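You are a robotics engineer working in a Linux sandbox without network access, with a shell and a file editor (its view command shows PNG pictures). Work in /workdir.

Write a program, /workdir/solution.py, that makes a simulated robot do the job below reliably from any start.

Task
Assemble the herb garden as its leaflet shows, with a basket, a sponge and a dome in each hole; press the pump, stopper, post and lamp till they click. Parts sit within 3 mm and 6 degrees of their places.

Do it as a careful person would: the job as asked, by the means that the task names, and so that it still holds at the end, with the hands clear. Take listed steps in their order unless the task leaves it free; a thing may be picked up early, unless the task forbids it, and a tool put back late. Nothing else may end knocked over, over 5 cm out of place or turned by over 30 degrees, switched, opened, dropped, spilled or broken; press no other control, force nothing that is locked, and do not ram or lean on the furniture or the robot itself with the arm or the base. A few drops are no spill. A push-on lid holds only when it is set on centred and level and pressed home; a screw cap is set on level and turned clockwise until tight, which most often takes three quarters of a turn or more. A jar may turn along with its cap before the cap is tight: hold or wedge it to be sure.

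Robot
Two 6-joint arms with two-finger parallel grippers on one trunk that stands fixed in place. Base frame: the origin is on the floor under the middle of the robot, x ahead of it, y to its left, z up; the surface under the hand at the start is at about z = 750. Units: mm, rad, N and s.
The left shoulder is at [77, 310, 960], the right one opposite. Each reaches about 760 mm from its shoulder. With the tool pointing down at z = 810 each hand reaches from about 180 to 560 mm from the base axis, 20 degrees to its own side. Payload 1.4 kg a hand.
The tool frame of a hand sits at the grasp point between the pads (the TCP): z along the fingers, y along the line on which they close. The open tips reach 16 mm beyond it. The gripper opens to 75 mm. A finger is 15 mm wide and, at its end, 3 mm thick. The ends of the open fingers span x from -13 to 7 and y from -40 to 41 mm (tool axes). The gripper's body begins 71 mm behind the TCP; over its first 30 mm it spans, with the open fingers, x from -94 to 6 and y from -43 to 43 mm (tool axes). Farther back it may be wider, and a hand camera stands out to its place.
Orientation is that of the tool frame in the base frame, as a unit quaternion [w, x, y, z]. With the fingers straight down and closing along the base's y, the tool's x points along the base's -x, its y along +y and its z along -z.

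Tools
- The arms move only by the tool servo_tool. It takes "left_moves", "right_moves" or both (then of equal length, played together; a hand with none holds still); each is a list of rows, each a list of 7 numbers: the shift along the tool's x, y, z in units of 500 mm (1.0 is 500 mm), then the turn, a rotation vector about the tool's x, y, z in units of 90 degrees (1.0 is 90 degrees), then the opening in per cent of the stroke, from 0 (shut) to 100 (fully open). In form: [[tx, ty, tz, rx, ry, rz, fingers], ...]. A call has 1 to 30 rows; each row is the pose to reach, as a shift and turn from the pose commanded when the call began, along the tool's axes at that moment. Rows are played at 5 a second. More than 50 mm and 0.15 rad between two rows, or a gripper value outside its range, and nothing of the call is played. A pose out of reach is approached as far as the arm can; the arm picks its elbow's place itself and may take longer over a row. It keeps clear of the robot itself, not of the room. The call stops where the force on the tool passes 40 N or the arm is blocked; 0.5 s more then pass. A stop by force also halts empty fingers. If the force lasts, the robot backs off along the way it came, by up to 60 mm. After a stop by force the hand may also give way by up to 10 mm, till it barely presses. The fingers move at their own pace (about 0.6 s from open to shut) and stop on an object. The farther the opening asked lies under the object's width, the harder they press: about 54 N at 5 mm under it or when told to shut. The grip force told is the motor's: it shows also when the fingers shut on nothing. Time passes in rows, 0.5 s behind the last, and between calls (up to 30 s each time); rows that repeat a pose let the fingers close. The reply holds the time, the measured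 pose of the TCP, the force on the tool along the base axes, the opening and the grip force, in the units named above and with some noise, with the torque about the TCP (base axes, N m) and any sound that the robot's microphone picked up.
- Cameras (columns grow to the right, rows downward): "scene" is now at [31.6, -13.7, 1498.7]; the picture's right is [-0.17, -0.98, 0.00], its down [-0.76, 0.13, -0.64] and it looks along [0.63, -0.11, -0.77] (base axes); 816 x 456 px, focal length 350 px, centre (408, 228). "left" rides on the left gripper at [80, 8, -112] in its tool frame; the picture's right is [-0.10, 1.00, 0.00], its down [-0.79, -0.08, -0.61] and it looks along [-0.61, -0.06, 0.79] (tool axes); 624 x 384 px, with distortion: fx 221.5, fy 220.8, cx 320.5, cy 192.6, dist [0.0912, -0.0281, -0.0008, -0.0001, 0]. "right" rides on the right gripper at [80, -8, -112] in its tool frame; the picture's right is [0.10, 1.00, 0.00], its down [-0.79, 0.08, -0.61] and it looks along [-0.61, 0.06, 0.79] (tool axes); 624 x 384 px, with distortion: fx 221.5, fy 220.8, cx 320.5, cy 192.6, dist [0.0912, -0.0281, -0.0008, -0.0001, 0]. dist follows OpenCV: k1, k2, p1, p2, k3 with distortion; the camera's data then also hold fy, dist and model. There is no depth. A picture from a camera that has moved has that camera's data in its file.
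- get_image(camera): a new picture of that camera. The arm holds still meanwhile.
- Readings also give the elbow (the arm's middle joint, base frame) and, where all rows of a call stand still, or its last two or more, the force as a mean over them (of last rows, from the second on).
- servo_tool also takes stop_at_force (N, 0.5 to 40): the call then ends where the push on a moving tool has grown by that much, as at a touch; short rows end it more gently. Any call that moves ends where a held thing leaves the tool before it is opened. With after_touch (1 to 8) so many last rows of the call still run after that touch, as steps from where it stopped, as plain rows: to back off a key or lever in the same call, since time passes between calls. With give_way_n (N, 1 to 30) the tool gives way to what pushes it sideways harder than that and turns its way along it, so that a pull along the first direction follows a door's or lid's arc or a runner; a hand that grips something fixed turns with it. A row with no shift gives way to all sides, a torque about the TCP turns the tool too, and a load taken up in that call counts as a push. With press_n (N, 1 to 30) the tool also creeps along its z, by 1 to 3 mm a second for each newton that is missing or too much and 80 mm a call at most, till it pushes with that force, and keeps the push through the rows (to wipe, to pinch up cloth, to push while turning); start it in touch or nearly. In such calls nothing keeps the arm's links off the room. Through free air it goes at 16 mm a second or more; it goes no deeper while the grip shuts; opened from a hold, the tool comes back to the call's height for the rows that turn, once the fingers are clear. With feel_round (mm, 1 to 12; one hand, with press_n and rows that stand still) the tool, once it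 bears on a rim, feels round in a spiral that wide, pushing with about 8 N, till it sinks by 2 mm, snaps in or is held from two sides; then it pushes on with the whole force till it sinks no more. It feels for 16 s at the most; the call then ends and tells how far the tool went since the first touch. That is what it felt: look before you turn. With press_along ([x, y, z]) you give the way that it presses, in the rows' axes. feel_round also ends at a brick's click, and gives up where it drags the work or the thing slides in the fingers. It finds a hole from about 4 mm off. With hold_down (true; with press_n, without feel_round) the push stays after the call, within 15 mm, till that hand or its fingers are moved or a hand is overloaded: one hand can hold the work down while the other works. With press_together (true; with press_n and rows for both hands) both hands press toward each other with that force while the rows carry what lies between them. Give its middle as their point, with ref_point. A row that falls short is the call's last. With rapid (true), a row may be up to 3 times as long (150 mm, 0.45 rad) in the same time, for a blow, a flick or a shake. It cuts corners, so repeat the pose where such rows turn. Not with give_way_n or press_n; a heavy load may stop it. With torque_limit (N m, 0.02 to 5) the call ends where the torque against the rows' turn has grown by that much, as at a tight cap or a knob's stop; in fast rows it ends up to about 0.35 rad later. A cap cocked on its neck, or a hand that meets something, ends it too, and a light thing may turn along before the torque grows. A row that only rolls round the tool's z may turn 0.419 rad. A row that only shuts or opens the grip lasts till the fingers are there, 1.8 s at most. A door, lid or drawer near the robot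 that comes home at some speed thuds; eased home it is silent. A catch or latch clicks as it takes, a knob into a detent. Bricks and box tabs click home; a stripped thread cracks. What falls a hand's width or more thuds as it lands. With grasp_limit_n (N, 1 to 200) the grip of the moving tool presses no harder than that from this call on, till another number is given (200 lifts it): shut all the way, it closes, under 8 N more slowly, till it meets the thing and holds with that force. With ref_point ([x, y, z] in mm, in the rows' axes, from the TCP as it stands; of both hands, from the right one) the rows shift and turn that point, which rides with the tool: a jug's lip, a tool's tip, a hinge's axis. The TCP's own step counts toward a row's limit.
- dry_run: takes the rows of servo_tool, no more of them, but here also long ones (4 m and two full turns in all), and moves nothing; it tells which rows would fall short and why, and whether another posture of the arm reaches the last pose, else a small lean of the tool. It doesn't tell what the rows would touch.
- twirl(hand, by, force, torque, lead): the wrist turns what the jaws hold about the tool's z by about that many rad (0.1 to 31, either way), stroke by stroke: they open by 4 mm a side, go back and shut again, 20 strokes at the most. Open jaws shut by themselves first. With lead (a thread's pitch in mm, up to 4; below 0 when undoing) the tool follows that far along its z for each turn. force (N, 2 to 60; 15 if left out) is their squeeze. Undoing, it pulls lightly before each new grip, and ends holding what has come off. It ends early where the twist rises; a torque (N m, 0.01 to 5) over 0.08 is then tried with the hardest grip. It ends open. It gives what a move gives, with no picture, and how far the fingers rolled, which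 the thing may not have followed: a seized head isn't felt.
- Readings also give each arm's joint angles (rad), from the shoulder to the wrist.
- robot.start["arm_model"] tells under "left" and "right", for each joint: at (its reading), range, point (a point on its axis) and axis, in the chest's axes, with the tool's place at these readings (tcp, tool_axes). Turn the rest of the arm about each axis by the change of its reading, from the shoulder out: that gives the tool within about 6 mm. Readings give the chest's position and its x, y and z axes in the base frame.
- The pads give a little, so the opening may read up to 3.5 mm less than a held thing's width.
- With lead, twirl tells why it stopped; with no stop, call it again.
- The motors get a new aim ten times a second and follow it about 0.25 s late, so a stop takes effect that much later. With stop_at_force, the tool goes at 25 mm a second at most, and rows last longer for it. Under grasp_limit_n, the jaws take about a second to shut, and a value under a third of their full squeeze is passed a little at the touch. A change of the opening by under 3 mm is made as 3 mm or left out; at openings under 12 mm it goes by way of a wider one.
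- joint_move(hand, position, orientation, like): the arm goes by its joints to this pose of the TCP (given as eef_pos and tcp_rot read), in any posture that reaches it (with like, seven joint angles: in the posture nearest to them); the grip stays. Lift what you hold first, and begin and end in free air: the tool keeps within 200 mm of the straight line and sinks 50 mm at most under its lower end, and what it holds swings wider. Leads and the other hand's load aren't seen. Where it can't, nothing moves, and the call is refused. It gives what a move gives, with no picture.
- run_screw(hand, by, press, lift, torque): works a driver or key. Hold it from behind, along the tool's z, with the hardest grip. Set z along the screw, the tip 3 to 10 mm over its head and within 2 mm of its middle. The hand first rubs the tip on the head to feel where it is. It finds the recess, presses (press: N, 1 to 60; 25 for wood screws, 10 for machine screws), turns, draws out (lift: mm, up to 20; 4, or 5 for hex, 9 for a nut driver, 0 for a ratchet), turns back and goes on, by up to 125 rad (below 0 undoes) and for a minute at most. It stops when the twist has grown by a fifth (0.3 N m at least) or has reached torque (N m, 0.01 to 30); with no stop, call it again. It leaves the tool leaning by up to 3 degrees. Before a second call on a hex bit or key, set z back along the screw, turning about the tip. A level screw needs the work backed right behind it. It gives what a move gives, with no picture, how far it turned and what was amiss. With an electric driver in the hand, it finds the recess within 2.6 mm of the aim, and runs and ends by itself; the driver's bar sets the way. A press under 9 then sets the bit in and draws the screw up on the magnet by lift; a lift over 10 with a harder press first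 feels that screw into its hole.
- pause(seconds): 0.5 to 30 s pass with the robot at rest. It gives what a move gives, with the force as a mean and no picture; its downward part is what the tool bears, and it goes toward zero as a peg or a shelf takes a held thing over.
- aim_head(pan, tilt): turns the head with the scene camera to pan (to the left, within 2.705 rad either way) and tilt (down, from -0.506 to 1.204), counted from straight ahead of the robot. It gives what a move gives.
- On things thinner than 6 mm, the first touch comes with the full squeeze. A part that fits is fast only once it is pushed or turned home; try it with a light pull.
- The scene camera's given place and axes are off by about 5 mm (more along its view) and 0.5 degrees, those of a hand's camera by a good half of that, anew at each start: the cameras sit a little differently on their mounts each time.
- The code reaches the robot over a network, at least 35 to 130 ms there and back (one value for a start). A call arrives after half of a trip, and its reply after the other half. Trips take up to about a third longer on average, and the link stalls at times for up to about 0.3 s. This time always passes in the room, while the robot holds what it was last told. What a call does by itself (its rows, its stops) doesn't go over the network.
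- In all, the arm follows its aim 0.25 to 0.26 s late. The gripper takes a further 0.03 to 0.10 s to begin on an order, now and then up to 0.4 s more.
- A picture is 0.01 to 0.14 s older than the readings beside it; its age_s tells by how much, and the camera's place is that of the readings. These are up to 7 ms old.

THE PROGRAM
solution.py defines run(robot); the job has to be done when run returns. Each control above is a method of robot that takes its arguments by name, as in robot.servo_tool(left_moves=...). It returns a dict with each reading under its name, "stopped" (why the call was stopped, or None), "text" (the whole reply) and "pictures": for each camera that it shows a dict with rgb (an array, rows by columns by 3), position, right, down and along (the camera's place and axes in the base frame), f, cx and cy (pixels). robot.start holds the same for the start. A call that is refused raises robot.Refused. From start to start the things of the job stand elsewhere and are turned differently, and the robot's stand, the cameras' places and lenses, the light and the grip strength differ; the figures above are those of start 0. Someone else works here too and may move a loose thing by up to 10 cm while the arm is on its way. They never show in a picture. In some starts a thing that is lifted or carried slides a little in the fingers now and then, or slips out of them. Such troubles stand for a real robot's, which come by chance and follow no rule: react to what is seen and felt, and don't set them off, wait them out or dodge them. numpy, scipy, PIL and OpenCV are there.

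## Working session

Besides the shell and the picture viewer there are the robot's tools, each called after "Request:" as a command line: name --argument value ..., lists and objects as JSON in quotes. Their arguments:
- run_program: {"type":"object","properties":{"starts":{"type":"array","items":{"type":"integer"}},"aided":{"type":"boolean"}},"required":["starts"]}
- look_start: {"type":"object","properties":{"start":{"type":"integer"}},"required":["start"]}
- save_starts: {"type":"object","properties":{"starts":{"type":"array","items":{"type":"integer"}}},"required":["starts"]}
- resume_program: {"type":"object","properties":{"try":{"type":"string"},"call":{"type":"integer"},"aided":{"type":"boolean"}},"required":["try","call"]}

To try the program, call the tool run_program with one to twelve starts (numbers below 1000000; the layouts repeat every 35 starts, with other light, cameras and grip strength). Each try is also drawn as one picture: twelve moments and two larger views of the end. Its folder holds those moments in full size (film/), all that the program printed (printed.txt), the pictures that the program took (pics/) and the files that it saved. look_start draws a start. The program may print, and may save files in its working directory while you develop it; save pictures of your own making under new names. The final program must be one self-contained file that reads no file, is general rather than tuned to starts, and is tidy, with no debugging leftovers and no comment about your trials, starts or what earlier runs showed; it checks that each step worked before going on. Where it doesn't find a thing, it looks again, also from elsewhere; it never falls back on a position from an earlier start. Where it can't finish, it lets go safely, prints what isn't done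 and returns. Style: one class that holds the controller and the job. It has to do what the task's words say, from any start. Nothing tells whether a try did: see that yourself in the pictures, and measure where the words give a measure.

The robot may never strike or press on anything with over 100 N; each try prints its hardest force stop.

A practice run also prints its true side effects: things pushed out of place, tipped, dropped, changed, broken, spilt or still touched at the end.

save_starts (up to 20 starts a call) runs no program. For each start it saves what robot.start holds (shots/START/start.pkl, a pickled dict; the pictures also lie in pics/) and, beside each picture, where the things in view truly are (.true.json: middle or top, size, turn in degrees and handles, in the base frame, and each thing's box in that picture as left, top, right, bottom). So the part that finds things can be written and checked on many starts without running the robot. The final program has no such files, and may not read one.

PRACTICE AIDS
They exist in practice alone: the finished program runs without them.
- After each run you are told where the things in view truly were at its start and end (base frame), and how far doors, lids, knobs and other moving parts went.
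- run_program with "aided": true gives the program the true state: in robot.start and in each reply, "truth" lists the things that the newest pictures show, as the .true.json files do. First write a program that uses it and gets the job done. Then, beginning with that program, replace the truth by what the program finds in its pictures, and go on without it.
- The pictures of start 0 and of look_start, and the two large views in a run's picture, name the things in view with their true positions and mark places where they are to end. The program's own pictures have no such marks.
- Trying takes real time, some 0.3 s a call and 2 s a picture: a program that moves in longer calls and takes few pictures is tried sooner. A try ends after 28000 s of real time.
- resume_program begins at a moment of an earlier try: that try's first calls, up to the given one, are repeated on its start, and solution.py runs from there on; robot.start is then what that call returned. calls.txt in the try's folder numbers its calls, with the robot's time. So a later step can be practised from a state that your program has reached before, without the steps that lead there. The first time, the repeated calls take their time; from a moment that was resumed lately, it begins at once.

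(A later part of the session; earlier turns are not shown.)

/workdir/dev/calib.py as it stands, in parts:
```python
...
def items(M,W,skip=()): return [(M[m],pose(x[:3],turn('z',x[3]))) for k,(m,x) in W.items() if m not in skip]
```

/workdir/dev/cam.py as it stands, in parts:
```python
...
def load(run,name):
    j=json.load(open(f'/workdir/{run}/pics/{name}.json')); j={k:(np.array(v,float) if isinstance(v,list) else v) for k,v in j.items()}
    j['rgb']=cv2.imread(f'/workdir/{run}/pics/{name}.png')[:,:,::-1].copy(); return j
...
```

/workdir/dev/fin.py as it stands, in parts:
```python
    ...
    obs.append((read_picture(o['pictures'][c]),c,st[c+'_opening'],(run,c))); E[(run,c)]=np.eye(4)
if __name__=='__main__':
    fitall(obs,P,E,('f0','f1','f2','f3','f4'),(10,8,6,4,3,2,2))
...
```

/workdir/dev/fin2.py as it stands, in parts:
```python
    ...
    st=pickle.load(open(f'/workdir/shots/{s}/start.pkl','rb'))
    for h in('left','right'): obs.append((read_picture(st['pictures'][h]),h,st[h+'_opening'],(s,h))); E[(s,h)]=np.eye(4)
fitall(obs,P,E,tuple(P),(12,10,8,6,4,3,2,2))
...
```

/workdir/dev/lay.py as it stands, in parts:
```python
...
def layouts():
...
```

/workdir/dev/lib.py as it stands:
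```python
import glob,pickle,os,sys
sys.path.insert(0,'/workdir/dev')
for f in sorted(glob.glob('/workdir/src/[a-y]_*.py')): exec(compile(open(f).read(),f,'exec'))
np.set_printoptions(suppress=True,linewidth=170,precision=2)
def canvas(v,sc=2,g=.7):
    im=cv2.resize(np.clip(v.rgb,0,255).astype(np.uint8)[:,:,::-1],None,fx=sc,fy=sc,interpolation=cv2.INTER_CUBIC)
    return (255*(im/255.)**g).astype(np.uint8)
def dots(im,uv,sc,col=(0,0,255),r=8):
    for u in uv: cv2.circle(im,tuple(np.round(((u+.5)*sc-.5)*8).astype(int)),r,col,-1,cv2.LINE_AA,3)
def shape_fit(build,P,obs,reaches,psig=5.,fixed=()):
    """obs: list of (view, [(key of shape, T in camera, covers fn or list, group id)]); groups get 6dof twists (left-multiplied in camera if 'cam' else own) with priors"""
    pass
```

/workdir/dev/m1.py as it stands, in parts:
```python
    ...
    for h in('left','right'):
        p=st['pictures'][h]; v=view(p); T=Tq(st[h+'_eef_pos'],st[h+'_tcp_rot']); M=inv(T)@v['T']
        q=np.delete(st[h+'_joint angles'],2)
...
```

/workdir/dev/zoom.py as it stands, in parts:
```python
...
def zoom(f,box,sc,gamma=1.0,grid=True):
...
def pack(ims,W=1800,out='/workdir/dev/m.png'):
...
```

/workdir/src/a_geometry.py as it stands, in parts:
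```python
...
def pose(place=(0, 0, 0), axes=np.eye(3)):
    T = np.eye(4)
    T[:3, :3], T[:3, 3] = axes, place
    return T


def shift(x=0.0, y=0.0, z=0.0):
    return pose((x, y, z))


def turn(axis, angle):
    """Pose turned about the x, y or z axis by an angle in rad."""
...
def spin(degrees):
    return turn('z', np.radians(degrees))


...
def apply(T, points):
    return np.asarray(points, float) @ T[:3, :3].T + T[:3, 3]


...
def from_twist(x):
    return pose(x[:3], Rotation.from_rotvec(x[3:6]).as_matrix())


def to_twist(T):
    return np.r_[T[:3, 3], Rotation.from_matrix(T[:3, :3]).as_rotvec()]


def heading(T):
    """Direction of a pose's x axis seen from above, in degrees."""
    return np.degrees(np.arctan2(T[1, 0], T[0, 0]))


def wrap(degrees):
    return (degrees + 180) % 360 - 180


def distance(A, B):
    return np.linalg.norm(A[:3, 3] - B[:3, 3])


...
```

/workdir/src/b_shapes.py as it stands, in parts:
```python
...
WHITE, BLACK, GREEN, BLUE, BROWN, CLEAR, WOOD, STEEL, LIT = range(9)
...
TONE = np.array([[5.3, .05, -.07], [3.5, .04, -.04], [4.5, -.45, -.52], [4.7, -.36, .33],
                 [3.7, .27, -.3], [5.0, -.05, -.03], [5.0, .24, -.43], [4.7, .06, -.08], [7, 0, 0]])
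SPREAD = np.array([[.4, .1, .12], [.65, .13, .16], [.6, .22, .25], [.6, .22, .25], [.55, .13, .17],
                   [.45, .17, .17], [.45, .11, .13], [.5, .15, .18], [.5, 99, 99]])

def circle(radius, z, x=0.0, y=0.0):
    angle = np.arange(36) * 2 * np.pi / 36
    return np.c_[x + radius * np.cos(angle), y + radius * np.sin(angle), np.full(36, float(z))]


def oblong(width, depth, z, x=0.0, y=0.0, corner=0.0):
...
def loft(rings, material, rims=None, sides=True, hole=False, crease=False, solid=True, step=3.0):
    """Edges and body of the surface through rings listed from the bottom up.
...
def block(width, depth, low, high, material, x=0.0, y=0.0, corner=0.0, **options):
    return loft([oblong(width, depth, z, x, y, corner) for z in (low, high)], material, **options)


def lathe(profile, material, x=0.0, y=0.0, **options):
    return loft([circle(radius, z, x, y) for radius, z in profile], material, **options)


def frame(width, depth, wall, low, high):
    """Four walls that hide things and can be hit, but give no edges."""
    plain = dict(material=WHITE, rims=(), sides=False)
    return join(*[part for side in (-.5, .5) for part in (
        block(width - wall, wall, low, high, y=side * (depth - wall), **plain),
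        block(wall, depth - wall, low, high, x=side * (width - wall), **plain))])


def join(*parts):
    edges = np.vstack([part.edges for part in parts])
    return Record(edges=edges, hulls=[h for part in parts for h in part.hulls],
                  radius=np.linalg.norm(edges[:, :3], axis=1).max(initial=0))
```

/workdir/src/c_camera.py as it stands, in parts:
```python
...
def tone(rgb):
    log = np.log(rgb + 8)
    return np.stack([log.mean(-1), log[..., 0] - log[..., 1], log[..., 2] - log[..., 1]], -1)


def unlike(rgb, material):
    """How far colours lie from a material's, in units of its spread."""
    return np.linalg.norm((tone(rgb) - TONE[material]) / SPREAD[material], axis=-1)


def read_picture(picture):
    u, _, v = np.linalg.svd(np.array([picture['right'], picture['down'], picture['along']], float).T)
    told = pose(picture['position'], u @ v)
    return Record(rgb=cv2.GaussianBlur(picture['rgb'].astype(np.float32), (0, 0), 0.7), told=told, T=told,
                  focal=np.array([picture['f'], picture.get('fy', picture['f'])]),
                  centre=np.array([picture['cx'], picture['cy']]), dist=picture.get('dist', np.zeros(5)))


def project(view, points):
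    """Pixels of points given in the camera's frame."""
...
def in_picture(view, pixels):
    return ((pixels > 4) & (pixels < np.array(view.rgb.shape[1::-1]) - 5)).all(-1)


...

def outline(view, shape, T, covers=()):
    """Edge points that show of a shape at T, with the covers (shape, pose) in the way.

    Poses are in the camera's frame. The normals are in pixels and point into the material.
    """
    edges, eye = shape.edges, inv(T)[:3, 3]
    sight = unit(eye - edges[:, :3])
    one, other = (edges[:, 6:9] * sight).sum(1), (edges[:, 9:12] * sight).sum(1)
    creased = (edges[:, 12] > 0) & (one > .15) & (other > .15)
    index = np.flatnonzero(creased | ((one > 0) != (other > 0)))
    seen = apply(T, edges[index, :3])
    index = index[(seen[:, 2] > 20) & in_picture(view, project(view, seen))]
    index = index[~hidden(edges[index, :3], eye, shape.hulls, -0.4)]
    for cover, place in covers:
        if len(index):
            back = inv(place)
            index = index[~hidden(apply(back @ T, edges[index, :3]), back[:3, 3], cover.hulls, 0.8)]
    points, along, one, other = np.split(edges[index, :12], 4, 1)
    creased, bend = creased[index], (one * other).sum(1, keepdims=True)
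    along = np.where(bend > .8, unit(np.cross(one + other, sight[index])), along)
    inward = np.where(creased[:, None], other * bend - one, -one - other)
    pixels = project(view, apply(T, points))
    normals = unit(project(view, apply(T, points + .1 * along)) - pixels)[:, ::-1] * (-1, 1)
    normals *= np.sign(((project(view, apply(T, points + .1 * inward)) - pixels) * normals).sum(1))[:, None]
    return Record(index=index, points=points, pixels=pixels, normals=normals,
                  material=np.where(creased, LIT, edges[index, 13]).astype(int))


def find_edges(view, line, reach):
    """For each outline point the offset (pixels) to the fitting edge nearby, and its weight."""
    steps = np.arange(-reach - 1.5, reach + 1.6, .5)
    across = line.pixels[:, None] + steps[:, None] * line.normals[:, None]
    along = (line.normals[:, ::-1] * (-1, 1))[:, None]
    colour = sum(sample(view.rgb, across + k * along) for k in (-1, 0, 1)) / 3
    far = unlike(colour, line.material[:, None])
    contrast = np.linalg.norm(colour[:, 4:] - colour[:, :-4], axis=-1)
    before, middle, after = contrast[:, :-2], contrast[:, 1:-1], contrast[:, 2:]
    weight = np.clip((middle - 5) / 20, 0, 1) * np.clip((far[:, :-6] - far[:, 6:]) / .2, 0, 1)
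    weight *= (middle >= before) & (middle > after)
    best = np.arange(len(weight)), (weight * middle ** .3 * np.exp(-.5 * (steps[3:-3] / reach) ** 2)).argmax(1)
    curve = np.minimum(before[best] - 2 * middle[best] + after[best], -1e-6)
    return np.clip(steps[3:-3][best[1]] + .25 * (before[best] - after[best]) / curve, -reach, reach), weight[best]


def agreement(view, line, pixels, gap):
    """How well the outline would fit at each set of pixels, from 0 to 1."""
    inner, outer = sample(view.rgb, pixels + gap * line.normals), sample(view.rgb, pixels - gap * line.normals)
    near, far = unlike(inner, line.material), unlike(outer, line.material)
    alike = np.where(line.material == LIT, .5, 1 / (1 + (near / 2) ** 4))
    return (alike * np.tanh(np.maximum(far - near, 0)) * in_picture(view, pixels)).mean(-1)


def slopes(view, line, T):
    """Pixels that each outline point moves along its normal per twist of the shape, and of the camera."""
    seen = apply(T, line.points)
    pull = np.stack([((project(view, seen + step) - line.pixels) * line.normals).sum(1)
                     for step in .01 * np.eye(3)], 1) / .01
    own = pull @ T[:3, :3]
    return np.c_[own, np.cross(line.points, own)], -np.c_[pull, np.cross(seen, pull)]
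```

```bash
cd /workdir/src; cat > d_kit.py <<'E'
# -------------------------------------------------------------------------------- the kit

TABLE, TRAY_FLOOR, TANK_RIM = 750.0, 24.0, 75.0
HOLES = [(x, y) for y in (29, -29) for x in (-66, 66)]
FILLER, PEG = (0, -42), (0, 82.5)

# A part's frame has its origin under its middle (the lamp's: under its cap) and z upward.
SHAPES = dict(
    tray=block(280, 320, 20, 30, WOOD, corner=11, rims=(1,), sides=False, solid=False, step=8),
    tank=join(block(240, 135, 0, 75, WHITE, corner=14, crease=True, solid=False, step=6),
              block(232, 127, 4, 75, WHITE, corner=10, rims=(1,), hole=True, crease=True, step=6),
              frame(240, 135, 4, 0, 75), block(232, 127, 0, 4, WHITE, rims=(), sides=False),
              block(36, 30, 0, 75, WHITE, *PEG, crease=True), block(15, 15, 75, 97, BLACK, *PEG, step=2),
              block(50, 40, 4, 11, GREEN, solid=False), block(44, 34, 4, 11, GREEN, hole=True),
              frame(50, 40, 3, 4, 11)),
    pump=join(block(42, 32, 0, 30, BLACK, crease=True, step=2), lathe([(4, 30), (4, 42)], BLACK, rims=(), sides=False)),
    deck=join(block(230, 125, 0, 4, GREEN, corner=10, sides=False, step=6),
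              *[lathe([(17, 0), (17, 4)], GREEN, *hole, hole=True, rims=(1,)) for hole in HOLES],
              lathe([(10, 0), (10, 4)], GREEN, *FILLER, hole=True, rims=(1,)),
              block(12, 34, 4, 27, GREEN, y=5, rims=(), sides=False)),
    stopper=join(lathe([(13, 8), (13, 20)], BLUE, crease=True, step=2), lathe([(9.4, 0), (9.4, 8)], BLUE, rims=(0,))),
    basket=join(lathe([(20, 36), (20, 48)], BLACK), lathe([(16, 36), (16, 48)], LIT, hole=True, rims=(1,), crease=True),
                lathe([(11, 0), (15.5, 36)], BLACK, rims=(0,), sides=False)),
    sponge=join(lathe([(9.5, 0), (13.7, 55)], BROWN, crease=True),
                lathe([(3.7, 50), (3.7, 55)], LIT, hole=True, rims=(1,), crease=True)),
    dome=join(lathe([(24, 0), (22.7, 18), (21.5, 25), (18, 30.5), (11, 34.3), (3, 35.5)], CLEAR)),
    post=join(block(24, 24, 0, 160, STEEL, step=5), block(15, 15, 160, 182, BLACK, step=2)),
    lamp=join(block(200, 48, 0, 16, WHITE, y=-83, corner=12, crease=True, step=5),
              block(28, 45, 0, 16, WHITE, y=-36.5, crease=True), block(28, 28, 0, 26, WHITE, crease=True, step=2)))
SHAPES['tray'] = join(SHAPES['tray'])

# Back edge (x) and thickness (y) of a finger along the tool's z; its front edge is at x = 6.
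FINGER = [(-45, -44.7, 22.1), (-25, -34.4, 13.5), (-3, -20.8, 5.9), (10, -10.5, 4.0), (16, -5.0, 2.7)]
FINGERS = {side: join(loft([oblong(6 - back, thick, z, (6 + back) / 2, side * thick / 2) for z, back, thick in FINGER],
                           BLACK, rims=(4,), step=2)) for side in (-1, 1)}
PALM = join(block(100, 130, -200, -45, BLACK, x=-44, rims=(), sides=False))
MOUNTS = dict(left=from_twist([80, 7.9, -111.1, -.4968, -.548, 1.602]),
              right=from_twist([80, -7.9, -111.1, -.534, -.484, 1.4165]))

# -------------------------------------------------------------------------------- the arm

LOWEST = np.array([-2.583, -1.536, .035, -1.536, .035, -2.059])
HIGHEST = np.array([3.019, 2.059, 3.054, 1.536, 3.107, 2.059])
UPPER_ARM, FOREARM, FOREARM_SLANT = 264.0, np.hypot(245, 60), np.arctan2(245, 60)
WRIST_TO_TOOL = shift(44, 0, 166.3)


def shoulder(sign):
    """Foot of an arm; sign is 1 for the right arm and -1 for the left one."""
    return np.array([60.0, -300.0 * sign, 960.0])


def forward(sign, q):
    return (pose(shoulder(sign)) @ turn('z', sign * q[0]) @ shift(20) @ turn('y', q[1]) @ shift(z=UPPER_ARM)
            @ turn('y', q[2] - np.pi / 2) @ shift(245, 0, 60) @ turn('y', q[3]) @ shift(74)
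            @ turn('z', sign * (np.pi / 2 - q[4])) @ turn('y', np.pi / 2) @ turn('z', sign * q[5]) @ WRIST_TO_TOOL)


def backward(sign, T):
    """Joint angles for a tool pose; beyond the reach, those of the stretched arm pointing there."""
    wrist = T[:3, 3] - T[:3, :3] @ WRIST_TO_TOOL[:3, 3] - shoulder(sign)
    swing = np.arctan2(wrist[1], wrist[0])
    local = turn('z', -swing) @ T
    pitch, sway = np.arctan2(-local[2, 2], local[0, 2]), np.arcsin(np.clip(local[1, 2], -1, 1))
    out, up = np.hypot(*wrist[:2]) - 20 - 74 * np.cos(pitch), wrist[2] + 74 * np.sin(pitch)
    bend = np.arccos(np.clip((out ** 2 + up ** 2 - UPPER_ARM ** 2 - FOREARM ** 2) / (2 * UPPER_ARM * FOREARM), -1, 1))
    lift = np.arctan2(out, up) - np.arctan2(FOREARM * np.sin(bend), UPPER_ARM + FOREARM * np.cos(bend))
    rest = (turn('y', pitch) @ turn('z', sway) @ turn('y', np.pi / 2)).T @ local
    return np.array([sign * swing, lift, bend + np.pi / 2 - FOREARM_SLANT, pitch - lift - bend + FOREARM_SLANT,
                     np.pi / 2 - sign * sway, sign * np.arctan2(rest[1, 0], rest[0, 0])])


def leeway(q):
    """How far (rad) the joints are from their stops, and the elbow from being stretched."""
    return min((q - LOWEST).min(), (HIGHEST - q).min(), (q[2] - np.pi / 2 + FOREARM_SLANT - .25) / 2)


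def jacobian(sign, q):
    """Shift and turn of the tool, along the base's axes, per rad of each joint."""
    T = forward(sign, q)
    steps = [to_twist(inv(T) @ forward(sign, q + step)) / 1e-4 for step in 1e-4 * np.eye(6)]
    return np.kron(np.eye(2), T[:3, :3]) @ np.transpose(steps)


E
cat > e_see.py <<'E'
# -------------------------------------------------------------------------------- the job

# Spreads (shift in mm, turn in rad, in the part's own frame) within which a picture may move a part.
STANDING = np.array([1.2, 1.2, .01, 1e-4, 1e-4, .015])
UNSURE = np.array([8, 8, .01, 1e-4, 1e-4, .12])
FIXED = np.full(6, 1e-4)
FREE = np.array([4, 4, 4, .1, .1, .1])
PLAY = np.array([.003, .004, .004, .005, .005, .005])
SYMMETRY = dict(tray=180, tank=360, pump=180, deck=360, post=90, lamp=360)
COUNT = dict(tray=2, tank=1, deck=1, lamp=1, post=1, pump=1, stopper=1, basket=4, sponge=4, dome=4)


class HerbGarden:
    """Controls both arms and assembles the herb garden."""

    def __init__(self, robot):
        self.robot, self.reading, self.things = robot, robot.start, []
        self.head = Record(name='scene', sign=0, state=np.zeros(6), doubt=np.diag([5.0] * 3 + [.009] * 3) ** 2)
        self.arms = [self.new_arm('left', -1), self.new_arm('right', 1)]
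        self.left, self.right = self.arms

    def new_arm(self, name, sign):
        """An arm's state is what its readings miss: joint offsets, a shift of its foot, and joint play."""
        arm = Record(name=name, sign=sign, state=np.zeros(15), doubt=np.diag(np.r_[[.04] * 6, 8, 8, 3, PLAY] ** 2),
                     mount=MOUNTS[name], mount_weight=np.diag([1 / 3] * 3 + [1 / .004] * 3) ** 2, mount_looks=0,
                     held=None, grip=75.0)
        arm.command = self.read_pose(arm)
        arm.last_seen = backward(sign, arm.command)
        return arm

    # ---------------------------------------------------------------- where everything is

    def read_pose(self, arm):
        w, x, y, z = self.reading[arm.name + '_tcp_rot']
        return pose(self.reading[arm.name + '_eef_pos'], Rotation.from_quat([x, y, z, w]).as_matrix())

    def opening(self, arm):
        return self.reading[arm.name + '_opening']

    @staticmethod
    def fading(arm, q):
        """The share of the joint play last seen that still holds at these joint angles."""
        return np.exp(-np.linalg.norm(q - arm.last_seen) / .5)

    def true_pose(self, arm, q, state=None):
        state = arm.state if state is None else state
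        return pose(state[6:9]) @ forward(arm.sign, q + state[:6] + self.fading(arm, q) * state[9:])

    def joints_for(self, arm, T):
        """The joint readings at which the tool truly stands at T."""
        q = backward(arm.sign, pose(-arm.state[6:9]) @ T) - arm.state[:6]
        return q - self.fading(arm, q) * arm.state[9:]

    def hand(self, arm):
        return self.true_pose(arm, backward(arm.sign, self.read_pose(arm)))

    def where(self, thing):
        """A thing's pose is kept relative to its holder: a hand, the tank or nothing."""
        if thing.holder is None:
            return thing.T
        return (self.hand(thing.holder) if self.is_held(thing) else thing.holder.T) @ thing.T

    def is_held(self, thing):
        return any(arm.held is thing for arm in self.arms)

    def all(self, kind):
        return [thing for thing in self.things if thing.kind == kind]

    def floor(self, places):
        """Height of the table or tray under each place."""
        height = np.full(np.shape(places)[:-1], TABLE)
        for tray in self.all('tray'):
            local = (np.asarray(places)[..., :2] - tray.T[:2, 3]) @ tray.T[:2, :2]
            height = np.where((np.abs(local) < (140, 160)).all(-1), TABLE + TRAY_FLOOR, height)
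        return height

    # ----------------------------------------------------------------------------- seeing

    def eye_pose(self, view, state):
        if view.eye is self.head:
            return view.told @ from_twist(state)
        return self.true_pose(view.eye, view.q, state) @ view.eye.mount

    def in_view(self, view, thing):
        """A thing's pose in the camera's frame."""
        if thing.holder is view.eye:
            return inv(view.eye.mount) @ thing.T
        return inv(view.T) @ self.where(thing)

    def covers(self, view):
        """All that may hide something in this view, as (thing or None, shape, pose in the camera's frame)."""
        found = [(thing, thing.shape, self.in_view(view, thing)) for thing in self.things if thing.shape.hulls]
        if view.eye is not self.head:
            back = inv(view.eye.mount)
            found += [(None, FINGERS[side], back @ shift(y=side * view.opening / 2)) for side in FINGERS]
            found.append((None, PALM, back))
        return found

    @staticmethod
    def trace(view, thing, T, covers):
        """Outline of a thing at T, less what the covers hide."""
        def apart(shape, place):
            ranges = np.linalg.norm([T[:3, 3], place[:3, 3]], axis=1)
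            halves = np.arcsin(np.minimum(np.array([thing.shape.radius, shape.radius]) / ranges, 1))
            return np.arccos(np.clip(T[:3, 3] @ place[:3, 3] / ranges.prod(), -1, 1)) > halves.sum()
        near = [(shape, place) for other, shape, place in covers
                if other is None or other is not thing and not apart(shape, place)]
        return outline(view, thing.shape, T, near)

    def snap(self, eye):
        """Takes a picture and places its camera by what is known so far."""
        view = read_picture(self.robot.get_image(camera=eye.name)['pictures'][eye.name])
        view.eye = eye
        if eye is not self.head:
            view.q, view.opening = backward(eye.sign, view.told @ inv(MOUNTS[eye.name])), self.opening(eye)
            kept = np.r_[np.ones(9), np.full(6, self.fading(eye, view.q))]
            eye.state, eye.last_seen = eye.state * kept, view.q
            eye.doubt = eye.doubt * np.outer(kept, kept) + np.diag(np.r_[np.full(9, 1e-7), PLAY ** 2 * (1.3 - kept[9:] ** 2)])
            if eye.held is None and view.opening > 50 and eye.mount_looks < 6:
                self.match_fingers(view)
        view.T = self.eye_pose(view, eye.state)
        return view

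    def match_fingers(self, view):
        """Finds where the camera really sits on the hand from the open fingers in its picture."""
        arm, mount = view.eye, view.eye.mount
        for reach in (12, 9, 6, 4, 3, 2) if arm.mount_looks < 2 else (3, 2):
            rows = []
            for side, finger in FINGERS.items():
                T = inv(mount) @ shift(y=side * view.opening / 2)
                line = outline(view, finger, T)
                rows.append(np.c_[slopes(view, line, T)[1], np.transpose(find_edges(view, line, reach))][line.pixels[:, 1] < 250])
            slope, offset, weight = np.split(np.vstack(rows), (6, 7), 1)
            drift, step = to_twist(inv(arm.mount) @ mount), np.zeros(6)
            for _ in range(4):
                weighted = slope * weight / (1 + ((offset - slope @ step[:, None]) * 3 / reach) ** 2) ** 2
                total = arm.mount_weight + weighted.T @ slope
                step = np.linalg.solve(total, weighted.T @ offset[:, 0] - arm.mount_weight @ drift)
            mount = mount @ from_twist(step)
        arm.mount, arm.mount_weight, arm.mount_looks = mount, total / (3 if arm.mount_looks < 2 else 1), arm.mount_looks + 1

    def eye_slopes(self, view, state):
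        back = inv(self.eye_pose(view, state))
        return np.transpose([to_twist(back @ self.eye_pose(view, state + step)) / 1e-4 for step in 1e-4 * np.eye(len(state))])

    def sweep(self, view):
        """The camera state within its doubt that best lays the outlines on the picture, coarsely."""
        eye, covers = view.eye, self.covers(view)
        placed = [(thing, self.in_view(view, thing)) for thing in self.things if thing.holder is not eye]
        lines = [(self.trace(view, thing, T, covers), T) for thing, T in placed]
        points = np.vstack([apply(T, line.points) for line, T in lines])
        if len(points) < 40:
            return eye.state
        some = np.linspace(0, len(points) - 1, 350).astype(int)
        line = Record(normals=np.vstack([line.normals for line, _ in lines])[some],
                      material=np.concatenate([line.material for line, _ in lines])[some])
        slope = self.eye_slopes(view, eye.state)
        spread = slope @ eye.doubt @ slope.T
        rough = np.sqrt(np.diag(spread)[3:].max()) > .025
        steps = np.radians(np.arange(-9, 9.1, .75) if rough else np.arange(-2, 2.1, .5))
        turns = np.array(list(itertools.product(steps, steps, np.radians(np.arange(-7.5, 7.6, 1.5) if rough else [0]))))
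        seen = project(view, points[some] @ Rotation.from_rotvec(turns).as_matrix())
        scores = agreement(view, line, seen, 2.5) * (1 - .1 * np.linalg.norm(turns, axis=1) / steps[-1])
        return eye.state + eye.doubt @ slope.T @ np.linalg.solve(spread, np.r_[0, 0, 0, turns[scores.argmax()]])

    def match(self, view, spreads=(), only=None, reaches=(5, 3, 2, 2)):
        """Moves the camera and the things until their outlines lie on the picture's edges.

        spreads lists (thing, spread) for things that may move more or less than usual. With only,
        the camera and all other things stay. Each thing gets a match from 0 to 1, or None if unseen.
        """
        eye = view.eye
        things = self.things if only is None else [thing for thing in self.things if thing is only or thing.holder is only]
        before, slots = [thing.T for thing in things], {id(thing): 6 * i for i, thing in enumerate(things)}
        spread = [next((s for t, s in spreads if t is thing), thing.spread) for thing in things]
        count, state = 6 * len(things), eye.state if only is not None else self.sweep(view)
        prior = np.diag(np.r_[np.concatenate(spread) ** -2.0, np.zeros(len(state))])
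        prior[count:, count:] = np.linalg.inv(eye.doubt)
        for reach in reaches:
            view.T, moves = self.eye_pose(view, state), self.eye_slopes(view, state) * (only is None)
            covers, blocks = self.covers(view), []
            for thing in things:
                T = self.in_view(view, thing)
                line, thing.match = self.trace(view, thing, T, covers), None
                if len(line.points) < 8:
                    continue
                offset, weight = find_edges(view, line, reach)
                own, camera = slopes(view, line, T)
                slope = np.zeros((len(offset), len(prior)))
                slope[:, slots[id(thing)]:slots[id(thing)] + 6] = own
                if id(thing.holder) in slots:
                    pull = own[:, :3] @ thing.T[:3, :3].T
                    slope[:, slots[id(thing.holder)]:slots[id(thing.holder)] + 6] = np.c_[pull, np.cross(apply(thing.T, line.points), pull)]
                if thing.holder is not eye:
                    slope[:, count:] = camera @ moves
                blocks.append((slope, offset, weight))
                thing.match, thing.shown = np.mean(weight * np.exp(-(offset / 1.5) ** 2)), len(offset)
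            if not blocks:
                return
            slope, offset, weight = (np.concatenate(column) for column in zip(*blocks))
            drift = np.concatenate([to_twist(inv(T) @ thing.T) for T, thing in zip(before, things)] + [state - eye.state])
            step = np.zeros(len(prior))
            for _ in range(4):
                weighted = slope.T * (weight / (1 + ((offset - slope @ step) * 2.5 / reach) ** 2) ** 2)
                total = prior + weighted @ slope
                step = np.linalg.solve(total, weighted @ offset - prior @ drift)
            state = state + step[count:]
            for i, thing in enumerate(things):
                thing.T = thing.T @ from_twist(step[6 * i:6 * i + 6])
        for T, thing in zip(before, things):
            if only is None and (thing.match or 0) < .3:
                thing.T = T
        if only is None:
            eye.state, eye.doubt = state, np.linalg.inv(total)[count:, count:]
            view.T = self.eye_pose(view, state)

    def search(self, view, thing, centre, extent, yaws=None):
        """Likely standing poses of a thing within the extent round a place, the best first."""
        big = thing.shape.radius > 100 and thing.kind != 'post'
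        pitch = np.linalg.norm(view.T[:3, 3] - [*centre[:2], TABLE]) / view.focal[0] * (3.5 if big else 1.5)
        yaws = yaws if yaws is not None else np.arange(0, SYMMETRY.get(thing.kind, 1), 4 if big else 10)
        tiles = [np.linspace(-e, e, 2 * int(np.ceil(e / (200 if big else 70))) + 1) for e in np.broadcast_to(extent, 2)]
        cell = np.stack(np.meshgrid(*[np.arange(t[0] - t[1], t[1] - t[0], pitch) for t in tiles]), -1).reshape(-1, 2)
        back, found = inv(view.T), []
        for middle in itertools.product(tiles[0][1::2] + centre[0], tiles[1][1::2] + centre[1]):
            places = cell + middle
            places = np.c_[places, np.full(len(places), TABLE) if thing.kind in ('tray', 'tank') else self.floor(places)]
            for yaw in yaws:
                line = outline(view, thing.shape, back @ pose(places.mean(0)) @ spin(yaw))
                if len(line.points) < 12:
                    continue
                some = np.linspace(0, len(line.points) - 1, min(70, len(line.points))).astype(int)
                line = Record(points=apply(spin(yaw), line.points[some]), normals=line.normals[some], material=line.material[some])
                pixels = project(view, apply(back, places[:, None] + line.points).astype(np.float32))
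                scores = agreement(view, line, pixels, 2.5 if big else 1.5)
                found += [(scores[i], pose(places[i]) @ spin(yaw)) for i in np.argsort(-scores)[:3 if big else 40]]
        return [T for _, T in sorted(found, key=lambda entry: -entry[0])]

    def likeness(self, view, thing):
        """How well a thing's edges and colour fit the picture where it is thought to be."""
        line = self.trace(view, thing, self.in_view(view, thing), self.covers(view))
        if thing.match is None or len(line.points) < 12:
            return 0
        return np.sqrt(thing.match * agreement(view, line, line.pixels[None], 1.5)[0])

    def find(self, view, thing, centre, extent, candidates=None):
        """Searches a picture for a thing that is not where it was. Tells whether it was found."""
        kept, tried, best = thing.T, [], (.35, None)
        taken = [self.where(other) for other in self.all(thing.kind) if other is not thing]
        for T in candidates or self.search(view, thing, centre, extent):
            if any(distance(T, other) < (250 if thing.kind == 'tray' else 24) for other in taken):
                continue
            if any(distance(T, other) < 12 and abs(wrap(heading(T) - heading(other))) < 25 for other in tried):
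                continue
            tried.append(T)
            thing.T = T
            self.match(view, [(thing, UNSURE)], thing, (4, 3, 2, 2))
            best = max(best, (self.likeness(view, thing), thing.T), key=lambda entry: entry[0])
            if len(tried) == 5:
                break
        thing.T, thing.match = (kept, 0) if best[1] is None else (best[1], best[0])
        return best[1] is not None

    def discover(self, view):
        """Adds the things of the kit that are still missing and show in this view."""
        for kind, count in COUNT.items():
            trays = self.all('tray')
            areas = [((420, -150), (250, 520))] if kind in ('tray', 'tank') else [(tray.T[:2, 3], 150) for tray in trays]
            candidates = None
            while len(self.all(kind)) < count:
                thing = Record(kind=kind, shape=SHAPES[kind], T=np.eye(4), holder=None, spread=STANDING, match=None, shown=0)
                candidates = candidates or [self.search(view, thing, *area) for area in areas]
                self.things.append(thing)
                finds = [(thing.match, thing.T) for places in candidates if places and self.find(view, thing, None, None, places)]
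                if not finds:
                    self.things.pop()
                    break
                thing.match, thing.T = max(finds, key=lambda entry: entry[0])

E
cd /workdir/dev; cat > t1.py <<'E'
from lib import *
import zoom,time,lay
L=lay.layouts()
class Fake:
    def __init__(s,start,pics=None): s.start=start; s.pics=pics or start['pictures']
    def get_image(s,camera): return {'pictures':{camera:s.pics[camera]}}
def overlay(g,v,sc=2):
    im=canvas(v,sc); cov=g.covers(v)
    for t in g.things:
        l=g.trace(v,t,g.in_view(v,t),cov); dots(im,l.pixels,sc,r=6)
        if len(l.pixels): cv2.putText(im,'%s%.2f'%(t.kind[:2],t.match or 0),tuple((l.pixels.mean(0)*sc).astype(int)),0,.4,(0,255,255),1)
    return im
if __name__=='__main__':
  ims=[]
  for f in sys.argv[1:]:
    o,st=pickle.load(open(f,'rb')); g=HerbGarden(Fake(st,o['pictures'])); t0=time.time()
    v=g.snap(g.head); g.discover(v); print(time.time()-t0,[(t.kind,round(t.match,2)) for t in g.things]); g.match(v); print(time.time()-t0,g.head.state)
    for t in g.things: print(t.kind,t.T[:3,3].round(),round(heading(t.T)),round(t.match or 0,2),end='; ')
    ims.append(overlay(g,v,2)[200:800,300:1500])
  zoom.pack(ims,1300)
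E
python3 t1.py ../runs/005_start4/p002_scene.pkl ../runs/006_start24/p001_scene.pkl
```

```text
13.982091188430786 [('tray', np.float64(0.81)), ('tray', np.float64(0.7)), ('tank', np.float64(0.48)), ('deck', np.float64(0.96)), ('lamp', np.float64(0.65)), ('post', np.float64(0.64)), ('pump', np.float64(0.39)), ('stopper', np.float64(0.82)), ('basket', np.float64(0.41)), ('basket', np.float64(0.39)), ('basket', np.float64(0.37)), ('basket', np.float64(0.37)), ('sponge', np.float64(0.38)), ('sponge', np.float64(0.42)), ('sponge', np.float64(0.38)), ('sponge', np.float64(0.36)), ('dome', np.float64(0.74)), ('dome', np.float64(0.73)), ('dome', np.float64(0.69)), ('dome', np.float64(0.68))]
14.130741834640503 [ 0.02 -1.98  0.54 -0.   -0.   -0.  ]
tray [ 437. -551.  750.] 90 0.96; tray [431.  62. 750.] 90 0.81; tank [ 461. -258.  750.] -90 0.73; deck [ 353. -549.  774.] -90 0.98; lamp [ 562. -550.  774.] -90 0.81; post [ 552. -468.  774.] 8 0.77; pump [328.  -8. 774.] 91 0.59; stopper [328. 102. 774.] 0 0.96; basket [558. -46. 774.] 0 0.62; basket [558.  25. 774.] 0 0.55; basket [558.  97. 774.] 0 0.6; basket [324.  -9. 774.] 0 0.47; sponge [504. 172. 774.] 0 0.47; sponge [503.  26. 774.] 0 0.54; sponge [554.  24. 774.] 0 0.49; sponge [556. 166. 774.] 0 0.46; dome [410.  99. 774.] 0 0.86; dome [409.  25. 774.] 0 0.89; dome [ 475. -622.  774.] 0 0.83; dome [407. -46. 774.] 0 0.81; 18.88325071334839 [('tray', np.float64(0.84)), ('tray', np.float64(0.47)), ('tank', np.float64(0.56)), ('deck', np.float64(0.97)), ('lamp', np.float64(0.7)), ('post', np.float64(0.63)), ('pump', np.float64(0.51)), ('stopper', np.float64(0.88)), ('sponge', np.float64(0.37)), ('dome', np.float64(0.8)), ('dome', np.float64(0.79)), ('dome', np.float64(0.78)), ('dome', np.float64(0.77))]
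18.984036684036255 [-1.44 -4.05 -1.05 -0.01  0.   -0.  ]
tray [ 386. -440.  750.] 90 0.94; tray [264. 148. 750.] -1 0.58; tank [ 412. -150.  750.] -90 0.76; deck [ 303. -441.  774.] -90 0.96; lamp [ 510. -441.  774.] -90 0.81; post [ 500. -360.  774.] 11 0.65; pump [273.  97. 774.] 91 0.73; stopper [272. 207. 774.] 0 0.96; sponge [ 520. -302.  750.] 0 0.51; dome [353. 205. 774.] 0 0.85; dome [354. 132. 774.] 0 0.84; dome [355. 278. 774.] 0 0.72; dome [353.  59. 774.] 0 0.78; 
```

View /workdir/dev/m.png

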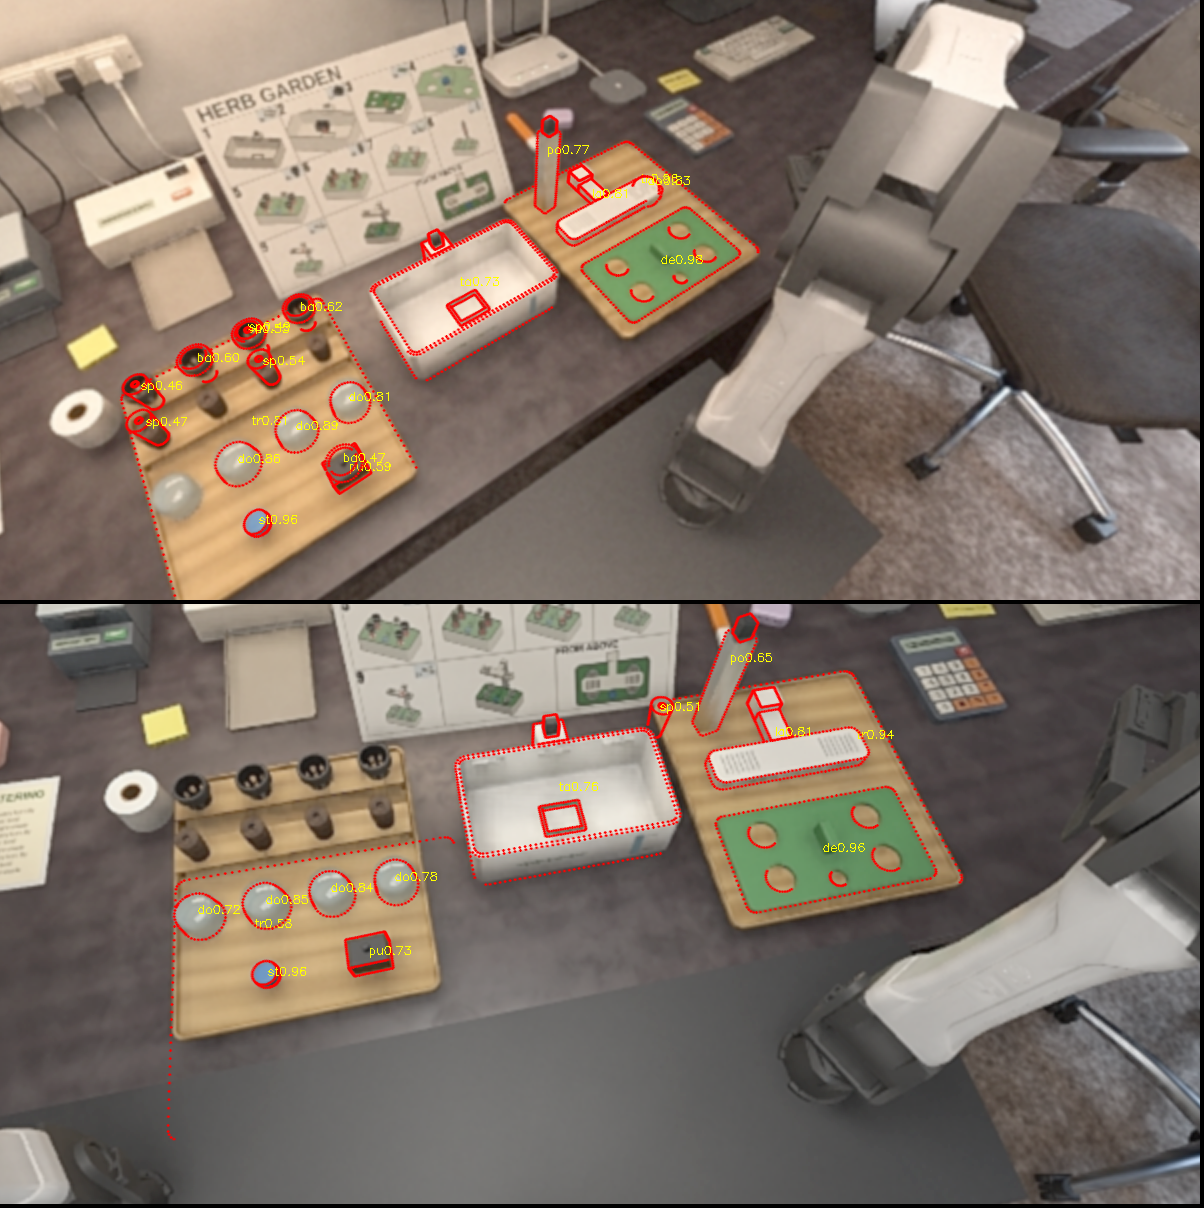

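```bash
cd /workdir/src; python3 - <<'E'
import re
s=open('d_kit.py').read()
a=s.index("# A part's frame"); b=s.index("# Back edge")
s=s[:a]+'''# A part's frame has its origin under its middle (the lamp's: under its cap) and z upward.
TRAY = join(block(280, 320, 18, 30, WOOD, corner=11, solid=False, step=8))
TANK = join(block(240, 135, 0, 75, WHITE, corner=14, crease=True, solid=False, step=6),
            block(232, 127, 4, 75, WHITE, corner=10, rims=(1,), hole=True, crease=True, step=6),
            frame(240, 135, 4, 0, 75), block(232, 127, 0, 4, WHITE, rims=(), sides=False),
            block(36, 30, 0, 75, WHITE, *PEG, crease=True), block(15, 15, 75, 97, BLACK, *PEG, step=2),
            block(50, 40, 4, 11, GREEN, solid=False), block(44, 34, 4, 11, GREEN, hole=True), frame(50, 40, 3, 4, 11))
PUMP = join(block(42, 32, 0, 30, BLACK, crease=True, step=2), lathe([(4, 30), (4, 42)], BLACK, rims=(), sides=False))
DECK = join(block(230, 125, 0, 4, GREEN, corner=10, sides=False, step=6),
            *[lathe([(17, 0), (17, 4)], GREEN, *hole, hole=True, rims=(1,)) for hole in HOLES],
            lathe([(10, 0), (10, 4)], GREEN, *FILLER, hole=True, rims=(1,)),
            block(12, 34, 4, 27, GREEN, y=5, rims=(), sides=False))
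STOPPER = join(lathe([(13, 8), (13, 20)], BLUE, crease=True), lathe([(9.4, 0), (9.4, 8)], BLUE, rims=(0,)))
COLLAR = join(lathe([(20, 36), (20, 48)], BLACK), lathe([(16, 36), (16, 48)], LIT, hole=True, rims=(1,), crease=True))
BASKET = join(COLLAR, lathe([(11, 0), (15.5, 36)], BLACK, rims=(0,), sides=False))
RACKED_BASKET = join(COLLAR, lathe([(15, 20), (15.5, 36)], BLACK, rims=(0,), sides=False))
DIMPLE = lathe([(3.7, 50), (3.7, 55)], LIT, hole=True, rims=(1,), crease=True)
SPONGE = join(lathe([(9.5, 0), (13.7, 55)], BROWN, crease=True), DIMPLE)
RACKED_SPONGE = join(lathe([(12, 20), (13.7, 55)], BROWN, crease=True), DIMPLE)
DOME = join(lathe([(24, 0), (22.7, 18), (21.5, 25), (18, 30.5), (11, 34.3), (3, 35.5)], CLEAR))
POST = join(block(24, 24, 0, 160, STEEL, step=5), block(15, 15, 160, 182, BLACK, step=2))
LAMP = join(block(200, 48, 0, 16, WHITE, y=-83, corner=12, crease=True, step=5),
            block(28, 45, 0, 16, WHITE, y=-36.5, crease=True), block(28, 28, 0, 26, WHITE, crease=True, step=2))

# core: radius and height of a disc that shows the part's material from anywhere above.
# repeat: the turn after which it looks the same, 0 if it is round.
KINDS = dict(
    tray=Record(count=2, shape=TRAY, material=WOOD, core=(125, 24), repeat=180),
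    tank=Record(count=1, shape=TANK, material=WHITE, core=(55, 50), repeat=360),
    deck=Record(count=1, shape=DECK, material=GREEN, core=(50, 4), repeat=360),
    lamp=Record(count=1, shape=LAMP, material=WHITE, core=(10, 24), repeat=360),
    post=Record(count=1, shape=POST, material=STEEL, core=(8, 110), repeat=90),
    stopper=Record(count=1, shape=STOPPER, material=BLUE, core=(10, 18), repeat=0),
    pump=Record(count=1, shape=PUMP, material=BLACK, core=(14, 24), repeat=180),
    dome=Record(count=4, shape=DOME, material=CLEAR, core=(18, 24), repeat=0),
    basket=Record(count=4, shape=BASKET, racked=RACKED_BASKET, material=BLACK, core=(17, 44), repeat=0),
    sponge=Record(count=4, shape=SPONGE, racked=RACKED_SPONGE, material=BROWN, core=(9, 42), repeat=0))

'''+s[b:]
open('d_kit.py','w').write(s)
s=open('c_camera.py').read()
a=s.index("def agreement"); b=s.index("def slopes")
s=s[:a]+'''def unlike_at(view, material, pixels):
    columns, rows = np.moveaxis(np.clip(pixels + .5, 0, np.array(view.rgb.shape[1::-1]) - 1).astype(int), -1, 0)
    return view.far[material, rows, columns]


def filling(view, material, pixels):
    """How well each set of pixels shows the material, from 0 to 1."""
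    return (in_picture(view, pixels) / (1 + (unlike_at(view, material, pixels) / 1.7) ** 4)).mean(-1)


def agreement(view, line, pixels, gap):
    """How well the outline would fit at each set of pixels, from 0 to 1."""
    inner = unlike_at(view, line.material, pixels + gap * line.normals)
    outer = unlike_at(view, line.material, pixels - gap * line.normals)
    alike = np.where(line.material == LIT, .5, 1 / (1 + (inner / 2.2) ** 4))
    return (alike * np.tanh(np.maximum(outer - inner, 0)) * in_picture(view, pixels)).mean(-1)


'''+s[b:]
s=s.replace('''    return Record(rgb=cv2.GaussianBlur(picture['rgb'].astype(np.float32), (0, 0), 0.7), told=told, T=told,
                  focal=''','''    rgb = cv2.GaussianBlur(picture['rgb'].astype(np.float32), (0, 0), 0.7)
    tones = tone(rgb)
    return Record(rgb=rgb, far=np.array([unlike(tones, material) for material in range(len(TONE))]), told=told, T=told,
                  focal=''')
s=s.replace('''def unlike(rgb, material):
    """How far colours lie from a material's, in units of its spread."""
    return np.linalg.norm((tone(rgb) - TONE[material]) / SPREAD[material], axis=-1)''','''def unlike(tones, material):
    """How far tones lie from a material's, in units of its spread."""
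    return np.sqrt(((tones - TONE[material]) / SPREAD[material]) ** 2 @ np.ones(3, np.float32))''')
s=s.replace("far = unlike(colour, line.material[:, None])","far = unlike(tone(colour), line.material[:, None])")
s=s.replace('''def outline(view''','''def clearance(points, hulls):
    """Least distance from the points to the convex bodies; negative inside."""
    return min([(points @ planes[:, :3].T + planes[:, 3]).max(1).min() for planes in hulls], default=np.inf)


def outline(view''')
open('c_camera.py','w').write(s)
s=open('b_shapes.py').read()
s=s.replace("[4.7, .06, -.08], [7, 0, 0]])","[4.7, .06, -.08], [7, 0, 0]], 'f4')").replace("[.5, 99, 99]])","[.5, 99, 99]], 'f4')")
open('b_shapes.py','w').write(s)
s=open('e_see.py').read()
s=re.sub(r"SYMMETRY = .*\nCOUNT = .*\n","",s)
a=s.index("    def search(")
s=s[:a]+'''    def core_score(self, view, thing, places):
        """How well the picture shows the thing's colour if it stands at each of the places."""
        kind = KINDS[thing.kind]
        disc = np.vstack([circle(kind.core[0], kind.core[1])[::3], circle(kind.core[0] / 2, kind.core[1])[::6]])
        return filling(view, kind.material, project(view, apply(inv(view.T), places[:, None] + disc)))

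    def search(self, view, thing, centre, extent):
        """Likely standing poses of a thing within the extent round a place, as (score, pose)."""
        kind, back = KINDS[thing.kind], inv(view.T)
        big = kind.core[0] > 30
        pitch = np.linalg.norm(view.T[:3, 3] - [*centre[:2], TABLE]) / view.focal[0] * (3 if big else 1.3)
        axes = [np.arange(c - e, c + e, pitch) for c, e in zip(centre, np.broadcast_to(extent, 2))]
        places = np.stack(np.meshgrid(*axes), -1).reshape(-1, 2)
        places = np.c_[places, np.full(len(places), TABLE) if thing.kind in ('tray', 'tank') else self.floor(places)]
        colour = self.core_score(view, thing, places)
        likely = colour > max(.2, .6 * colour.max())
        places, colour, found = places[likely], colour[likely], []
        tiles = places[:, :2] // (200 if big else 80)
        for tile in np.unique(tiles, axis=0):
            here = np.flatnonzero((tiles == tile).all(1))
            for yaw in range(0, kind.repeat or 1, 4 if thing.shape.radius > 100 and kind.repeat > 90 else 10):
                line = outline(view, thing.shape, back @ pose(places[here].mean(0)) @ spin(yaw))
                if len(line.points) < 12:
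                    continue
                some = np.linspace(0, len(line.points) - 1, min(70, len(line.points))).astype(int)
                pixels = project(view, apply(back, places[here, None] + apply(spin(yaw), line.points[some])))
                line = Record(normals=line.normals[some], material=line.material[some])
                scores = colour[here] * agreement(view, line, pixels, 2.5 if big else 1.5)
                found += [(scores[i], pose(places[here[i]]) @ spin(yaw)) for i in np.argsort(-scores)[:3 if big else 40]]
        return found

    def likeness(self, view, thing):
        """How well a thing's edges and colour fit the picture where it is thought to be."""
        line = self.trace(view, thing, self.in_view(view, thing), self.covers(view))
        if thing.match is None or len(line.points) < 12:
            return 0
        colour = self.core_score(view, thing, thing.T[None, :3, 3])[0]
        return (thing.match * agreement(view, line, line.pixels[None], 1.5)[0] * colour) ** (1 / 3)

    def is_taken(self, thing, T):
        """Whether the thing would stand within another one at T."""
        if thing.kind == 'tray':
            return any(distance(T, other.T) < 270 for other in self.all('tray') if other is not thing)
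        radius, height = KINDS[thing.kind].core
        points = apply(T, np.vstack([circle(radius, z)[::6] for z in (height / 2, height)] + [[0, 0, height / 2]]))
        return any(clearance(apply(inv(self.where(other)), points), other.shape.hulls) < 0 for other in self.things
                   if other is not thing and distance(T, self.where(other)) < 200)

    def find(self, view, thing, candidates):
        """Puts a thing at the best of the candidate poses, if one fits. Tells whether one did."""
        kept, tried, best = thing.T, [], (.4, None)
        for _, T in sorted(candidates, key=lambda entry: -entry[0]):
            if any(distance(T, other) < 15 and abs(wrap(heading(T) - heading(other))) < 25 for other in tried):
                continue
            if not self.is_taken(thing, T):
                tried.append(T)
                thing.T = T
                self.match(view, [(thing, UNSURE)], thing, (3, 2, 2))
                best = max(best, (self.likeness(view, thing), thing.T), key=lambda entry: entry[0])
            if len(tried) == 5:
                break
        thing.T, thing.match = (kept, 0) if best[1] is None else (best[1], best[0])
        return best[1] is not None

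    def discover(self, view):
        """Adds the things of the kit that are still missing and show in this view."""
        for name, kind in KINDS.items():
            areas = [((420, -150), (250, 520))] if name in ('tray', 'tank') else [(t.T[:2, 3], 145) for t in self.all('tray')]
            candidates = None
            while len(self.all(name)) < kind.count:
                thing = Record(kind=name, shape=getattr(kind, 'racked', kind.shape), T=np.eye(4), holder=None,
                               spread=STANDING, match=None, shown=0)
                candidates = candidates or [entry for area in areas for entry in self.search(view, thing, *area)]
                self.things.append(thing)
                if not self.find(view, thing, candidates):
                    self.things.pop()
                    break

'''
open('e_see.py','w').write(s)
E
cd ../dev; sed -i 's/\[(t.kind,round(t.match,2)) for t in g.things\]/" ".join("%s %.2f"%(t.kind,t.match) for t in g.things)/' t1.py; python3 t1.py ../runs/005_start4/p002_scene.pkl ../runs/006_start24/p001_scene.pkl
```

```text
4.915732145309448 tray 0.67 tray 0.52 tank 0.62 deck 0.95 lamp 0.75 post 0.73 stopper 0.84 pump 0.47 dome 0.80 dome 0.80 dome 0.76 dome 0.76 sponge 0.55 sponge 0.53 sponge 0.55 sponge 0.53
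5.027838706970215 [-0.44 -2.03  0.18 -0.    0.    0.  ]
tray [442.  62. 750.] 90 0.78; tray [ 428. -551.  750.] 90 0.72; tank [ 461. -258.  750.] -90 0.73; deck [ 353. -549.  774.] -90 0.98; lamp [ 561. -550.  774.] -90 0.8; post [ 552. -468.  774.] 1 0.77; stopper [328. 102. 774.] 0 0.96; pump [327.  -8. 774.] 91 0.69; dome [409.  25. 774.] 0 0.88; dome [410.  99. 774.] 0 0.87; dome [407. -46. 774.] 0 0.81; dome [409. 172. 774.] 0 0.72; sponge [554.  24. 774.] 0 0.58; sponge [556.  95. 774.] 0 0.51; sponge [488. 168. 774.] 0 0.69; sponge [554. -45. 774.] 0 0.5; 5.876934289932251 tray 0.70 tray 0.47 tank 0.69 deck 0.96 lamp 0.80 post 0.74 stopper 0.91 pump 0.60 dome 0.87 dome 0.86 dome 0.85 dome 0.85 basket 0.67 basket 0.67 basket 0.63 basket 0.62 sponge 0.69 sponge 0.68 sponge 0.68 sponge 0.67
6.027103900909424 [-1.65 -2.23 -0.76 -0.    0.   -0.  ]
tray [386. 168. 750.] 90 0.91; tray [ 406. -420.  750.] 0 0.59; tank [ 412. -150.  750.] -90 0.76; deck [ 302. -441.  774.] -90 0.96; lamp [ 510. -441.  774.] -90 0.81; post [ 499. -360.  774.] 6 0.64; stopper [272. 207. 774.] 0 0.96; pump [273.  97. 774.] 91 0.73; dome [354. 205. 774.] 0 0.85; dome [354. 132. 774.] -1 0.82; dome [353.  59. 774.] 0 0.78; dome [355. 278. 774.] 0 0.73; basket [503.  62. 774.] 0 0.74; basket [503. 275. 774.] 0 0.72; basket [503. 132. 774.] 0 0.73; basket [504. 204. 774.] 0 0.74; sponge [432.  61. 774.] 0 0.83; sponge [431. 204. 774.] 0 0.84; sponge [432. 275. 774.] 0 0.83; sponge [432. 132. 774.] 0 0.83; 
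```

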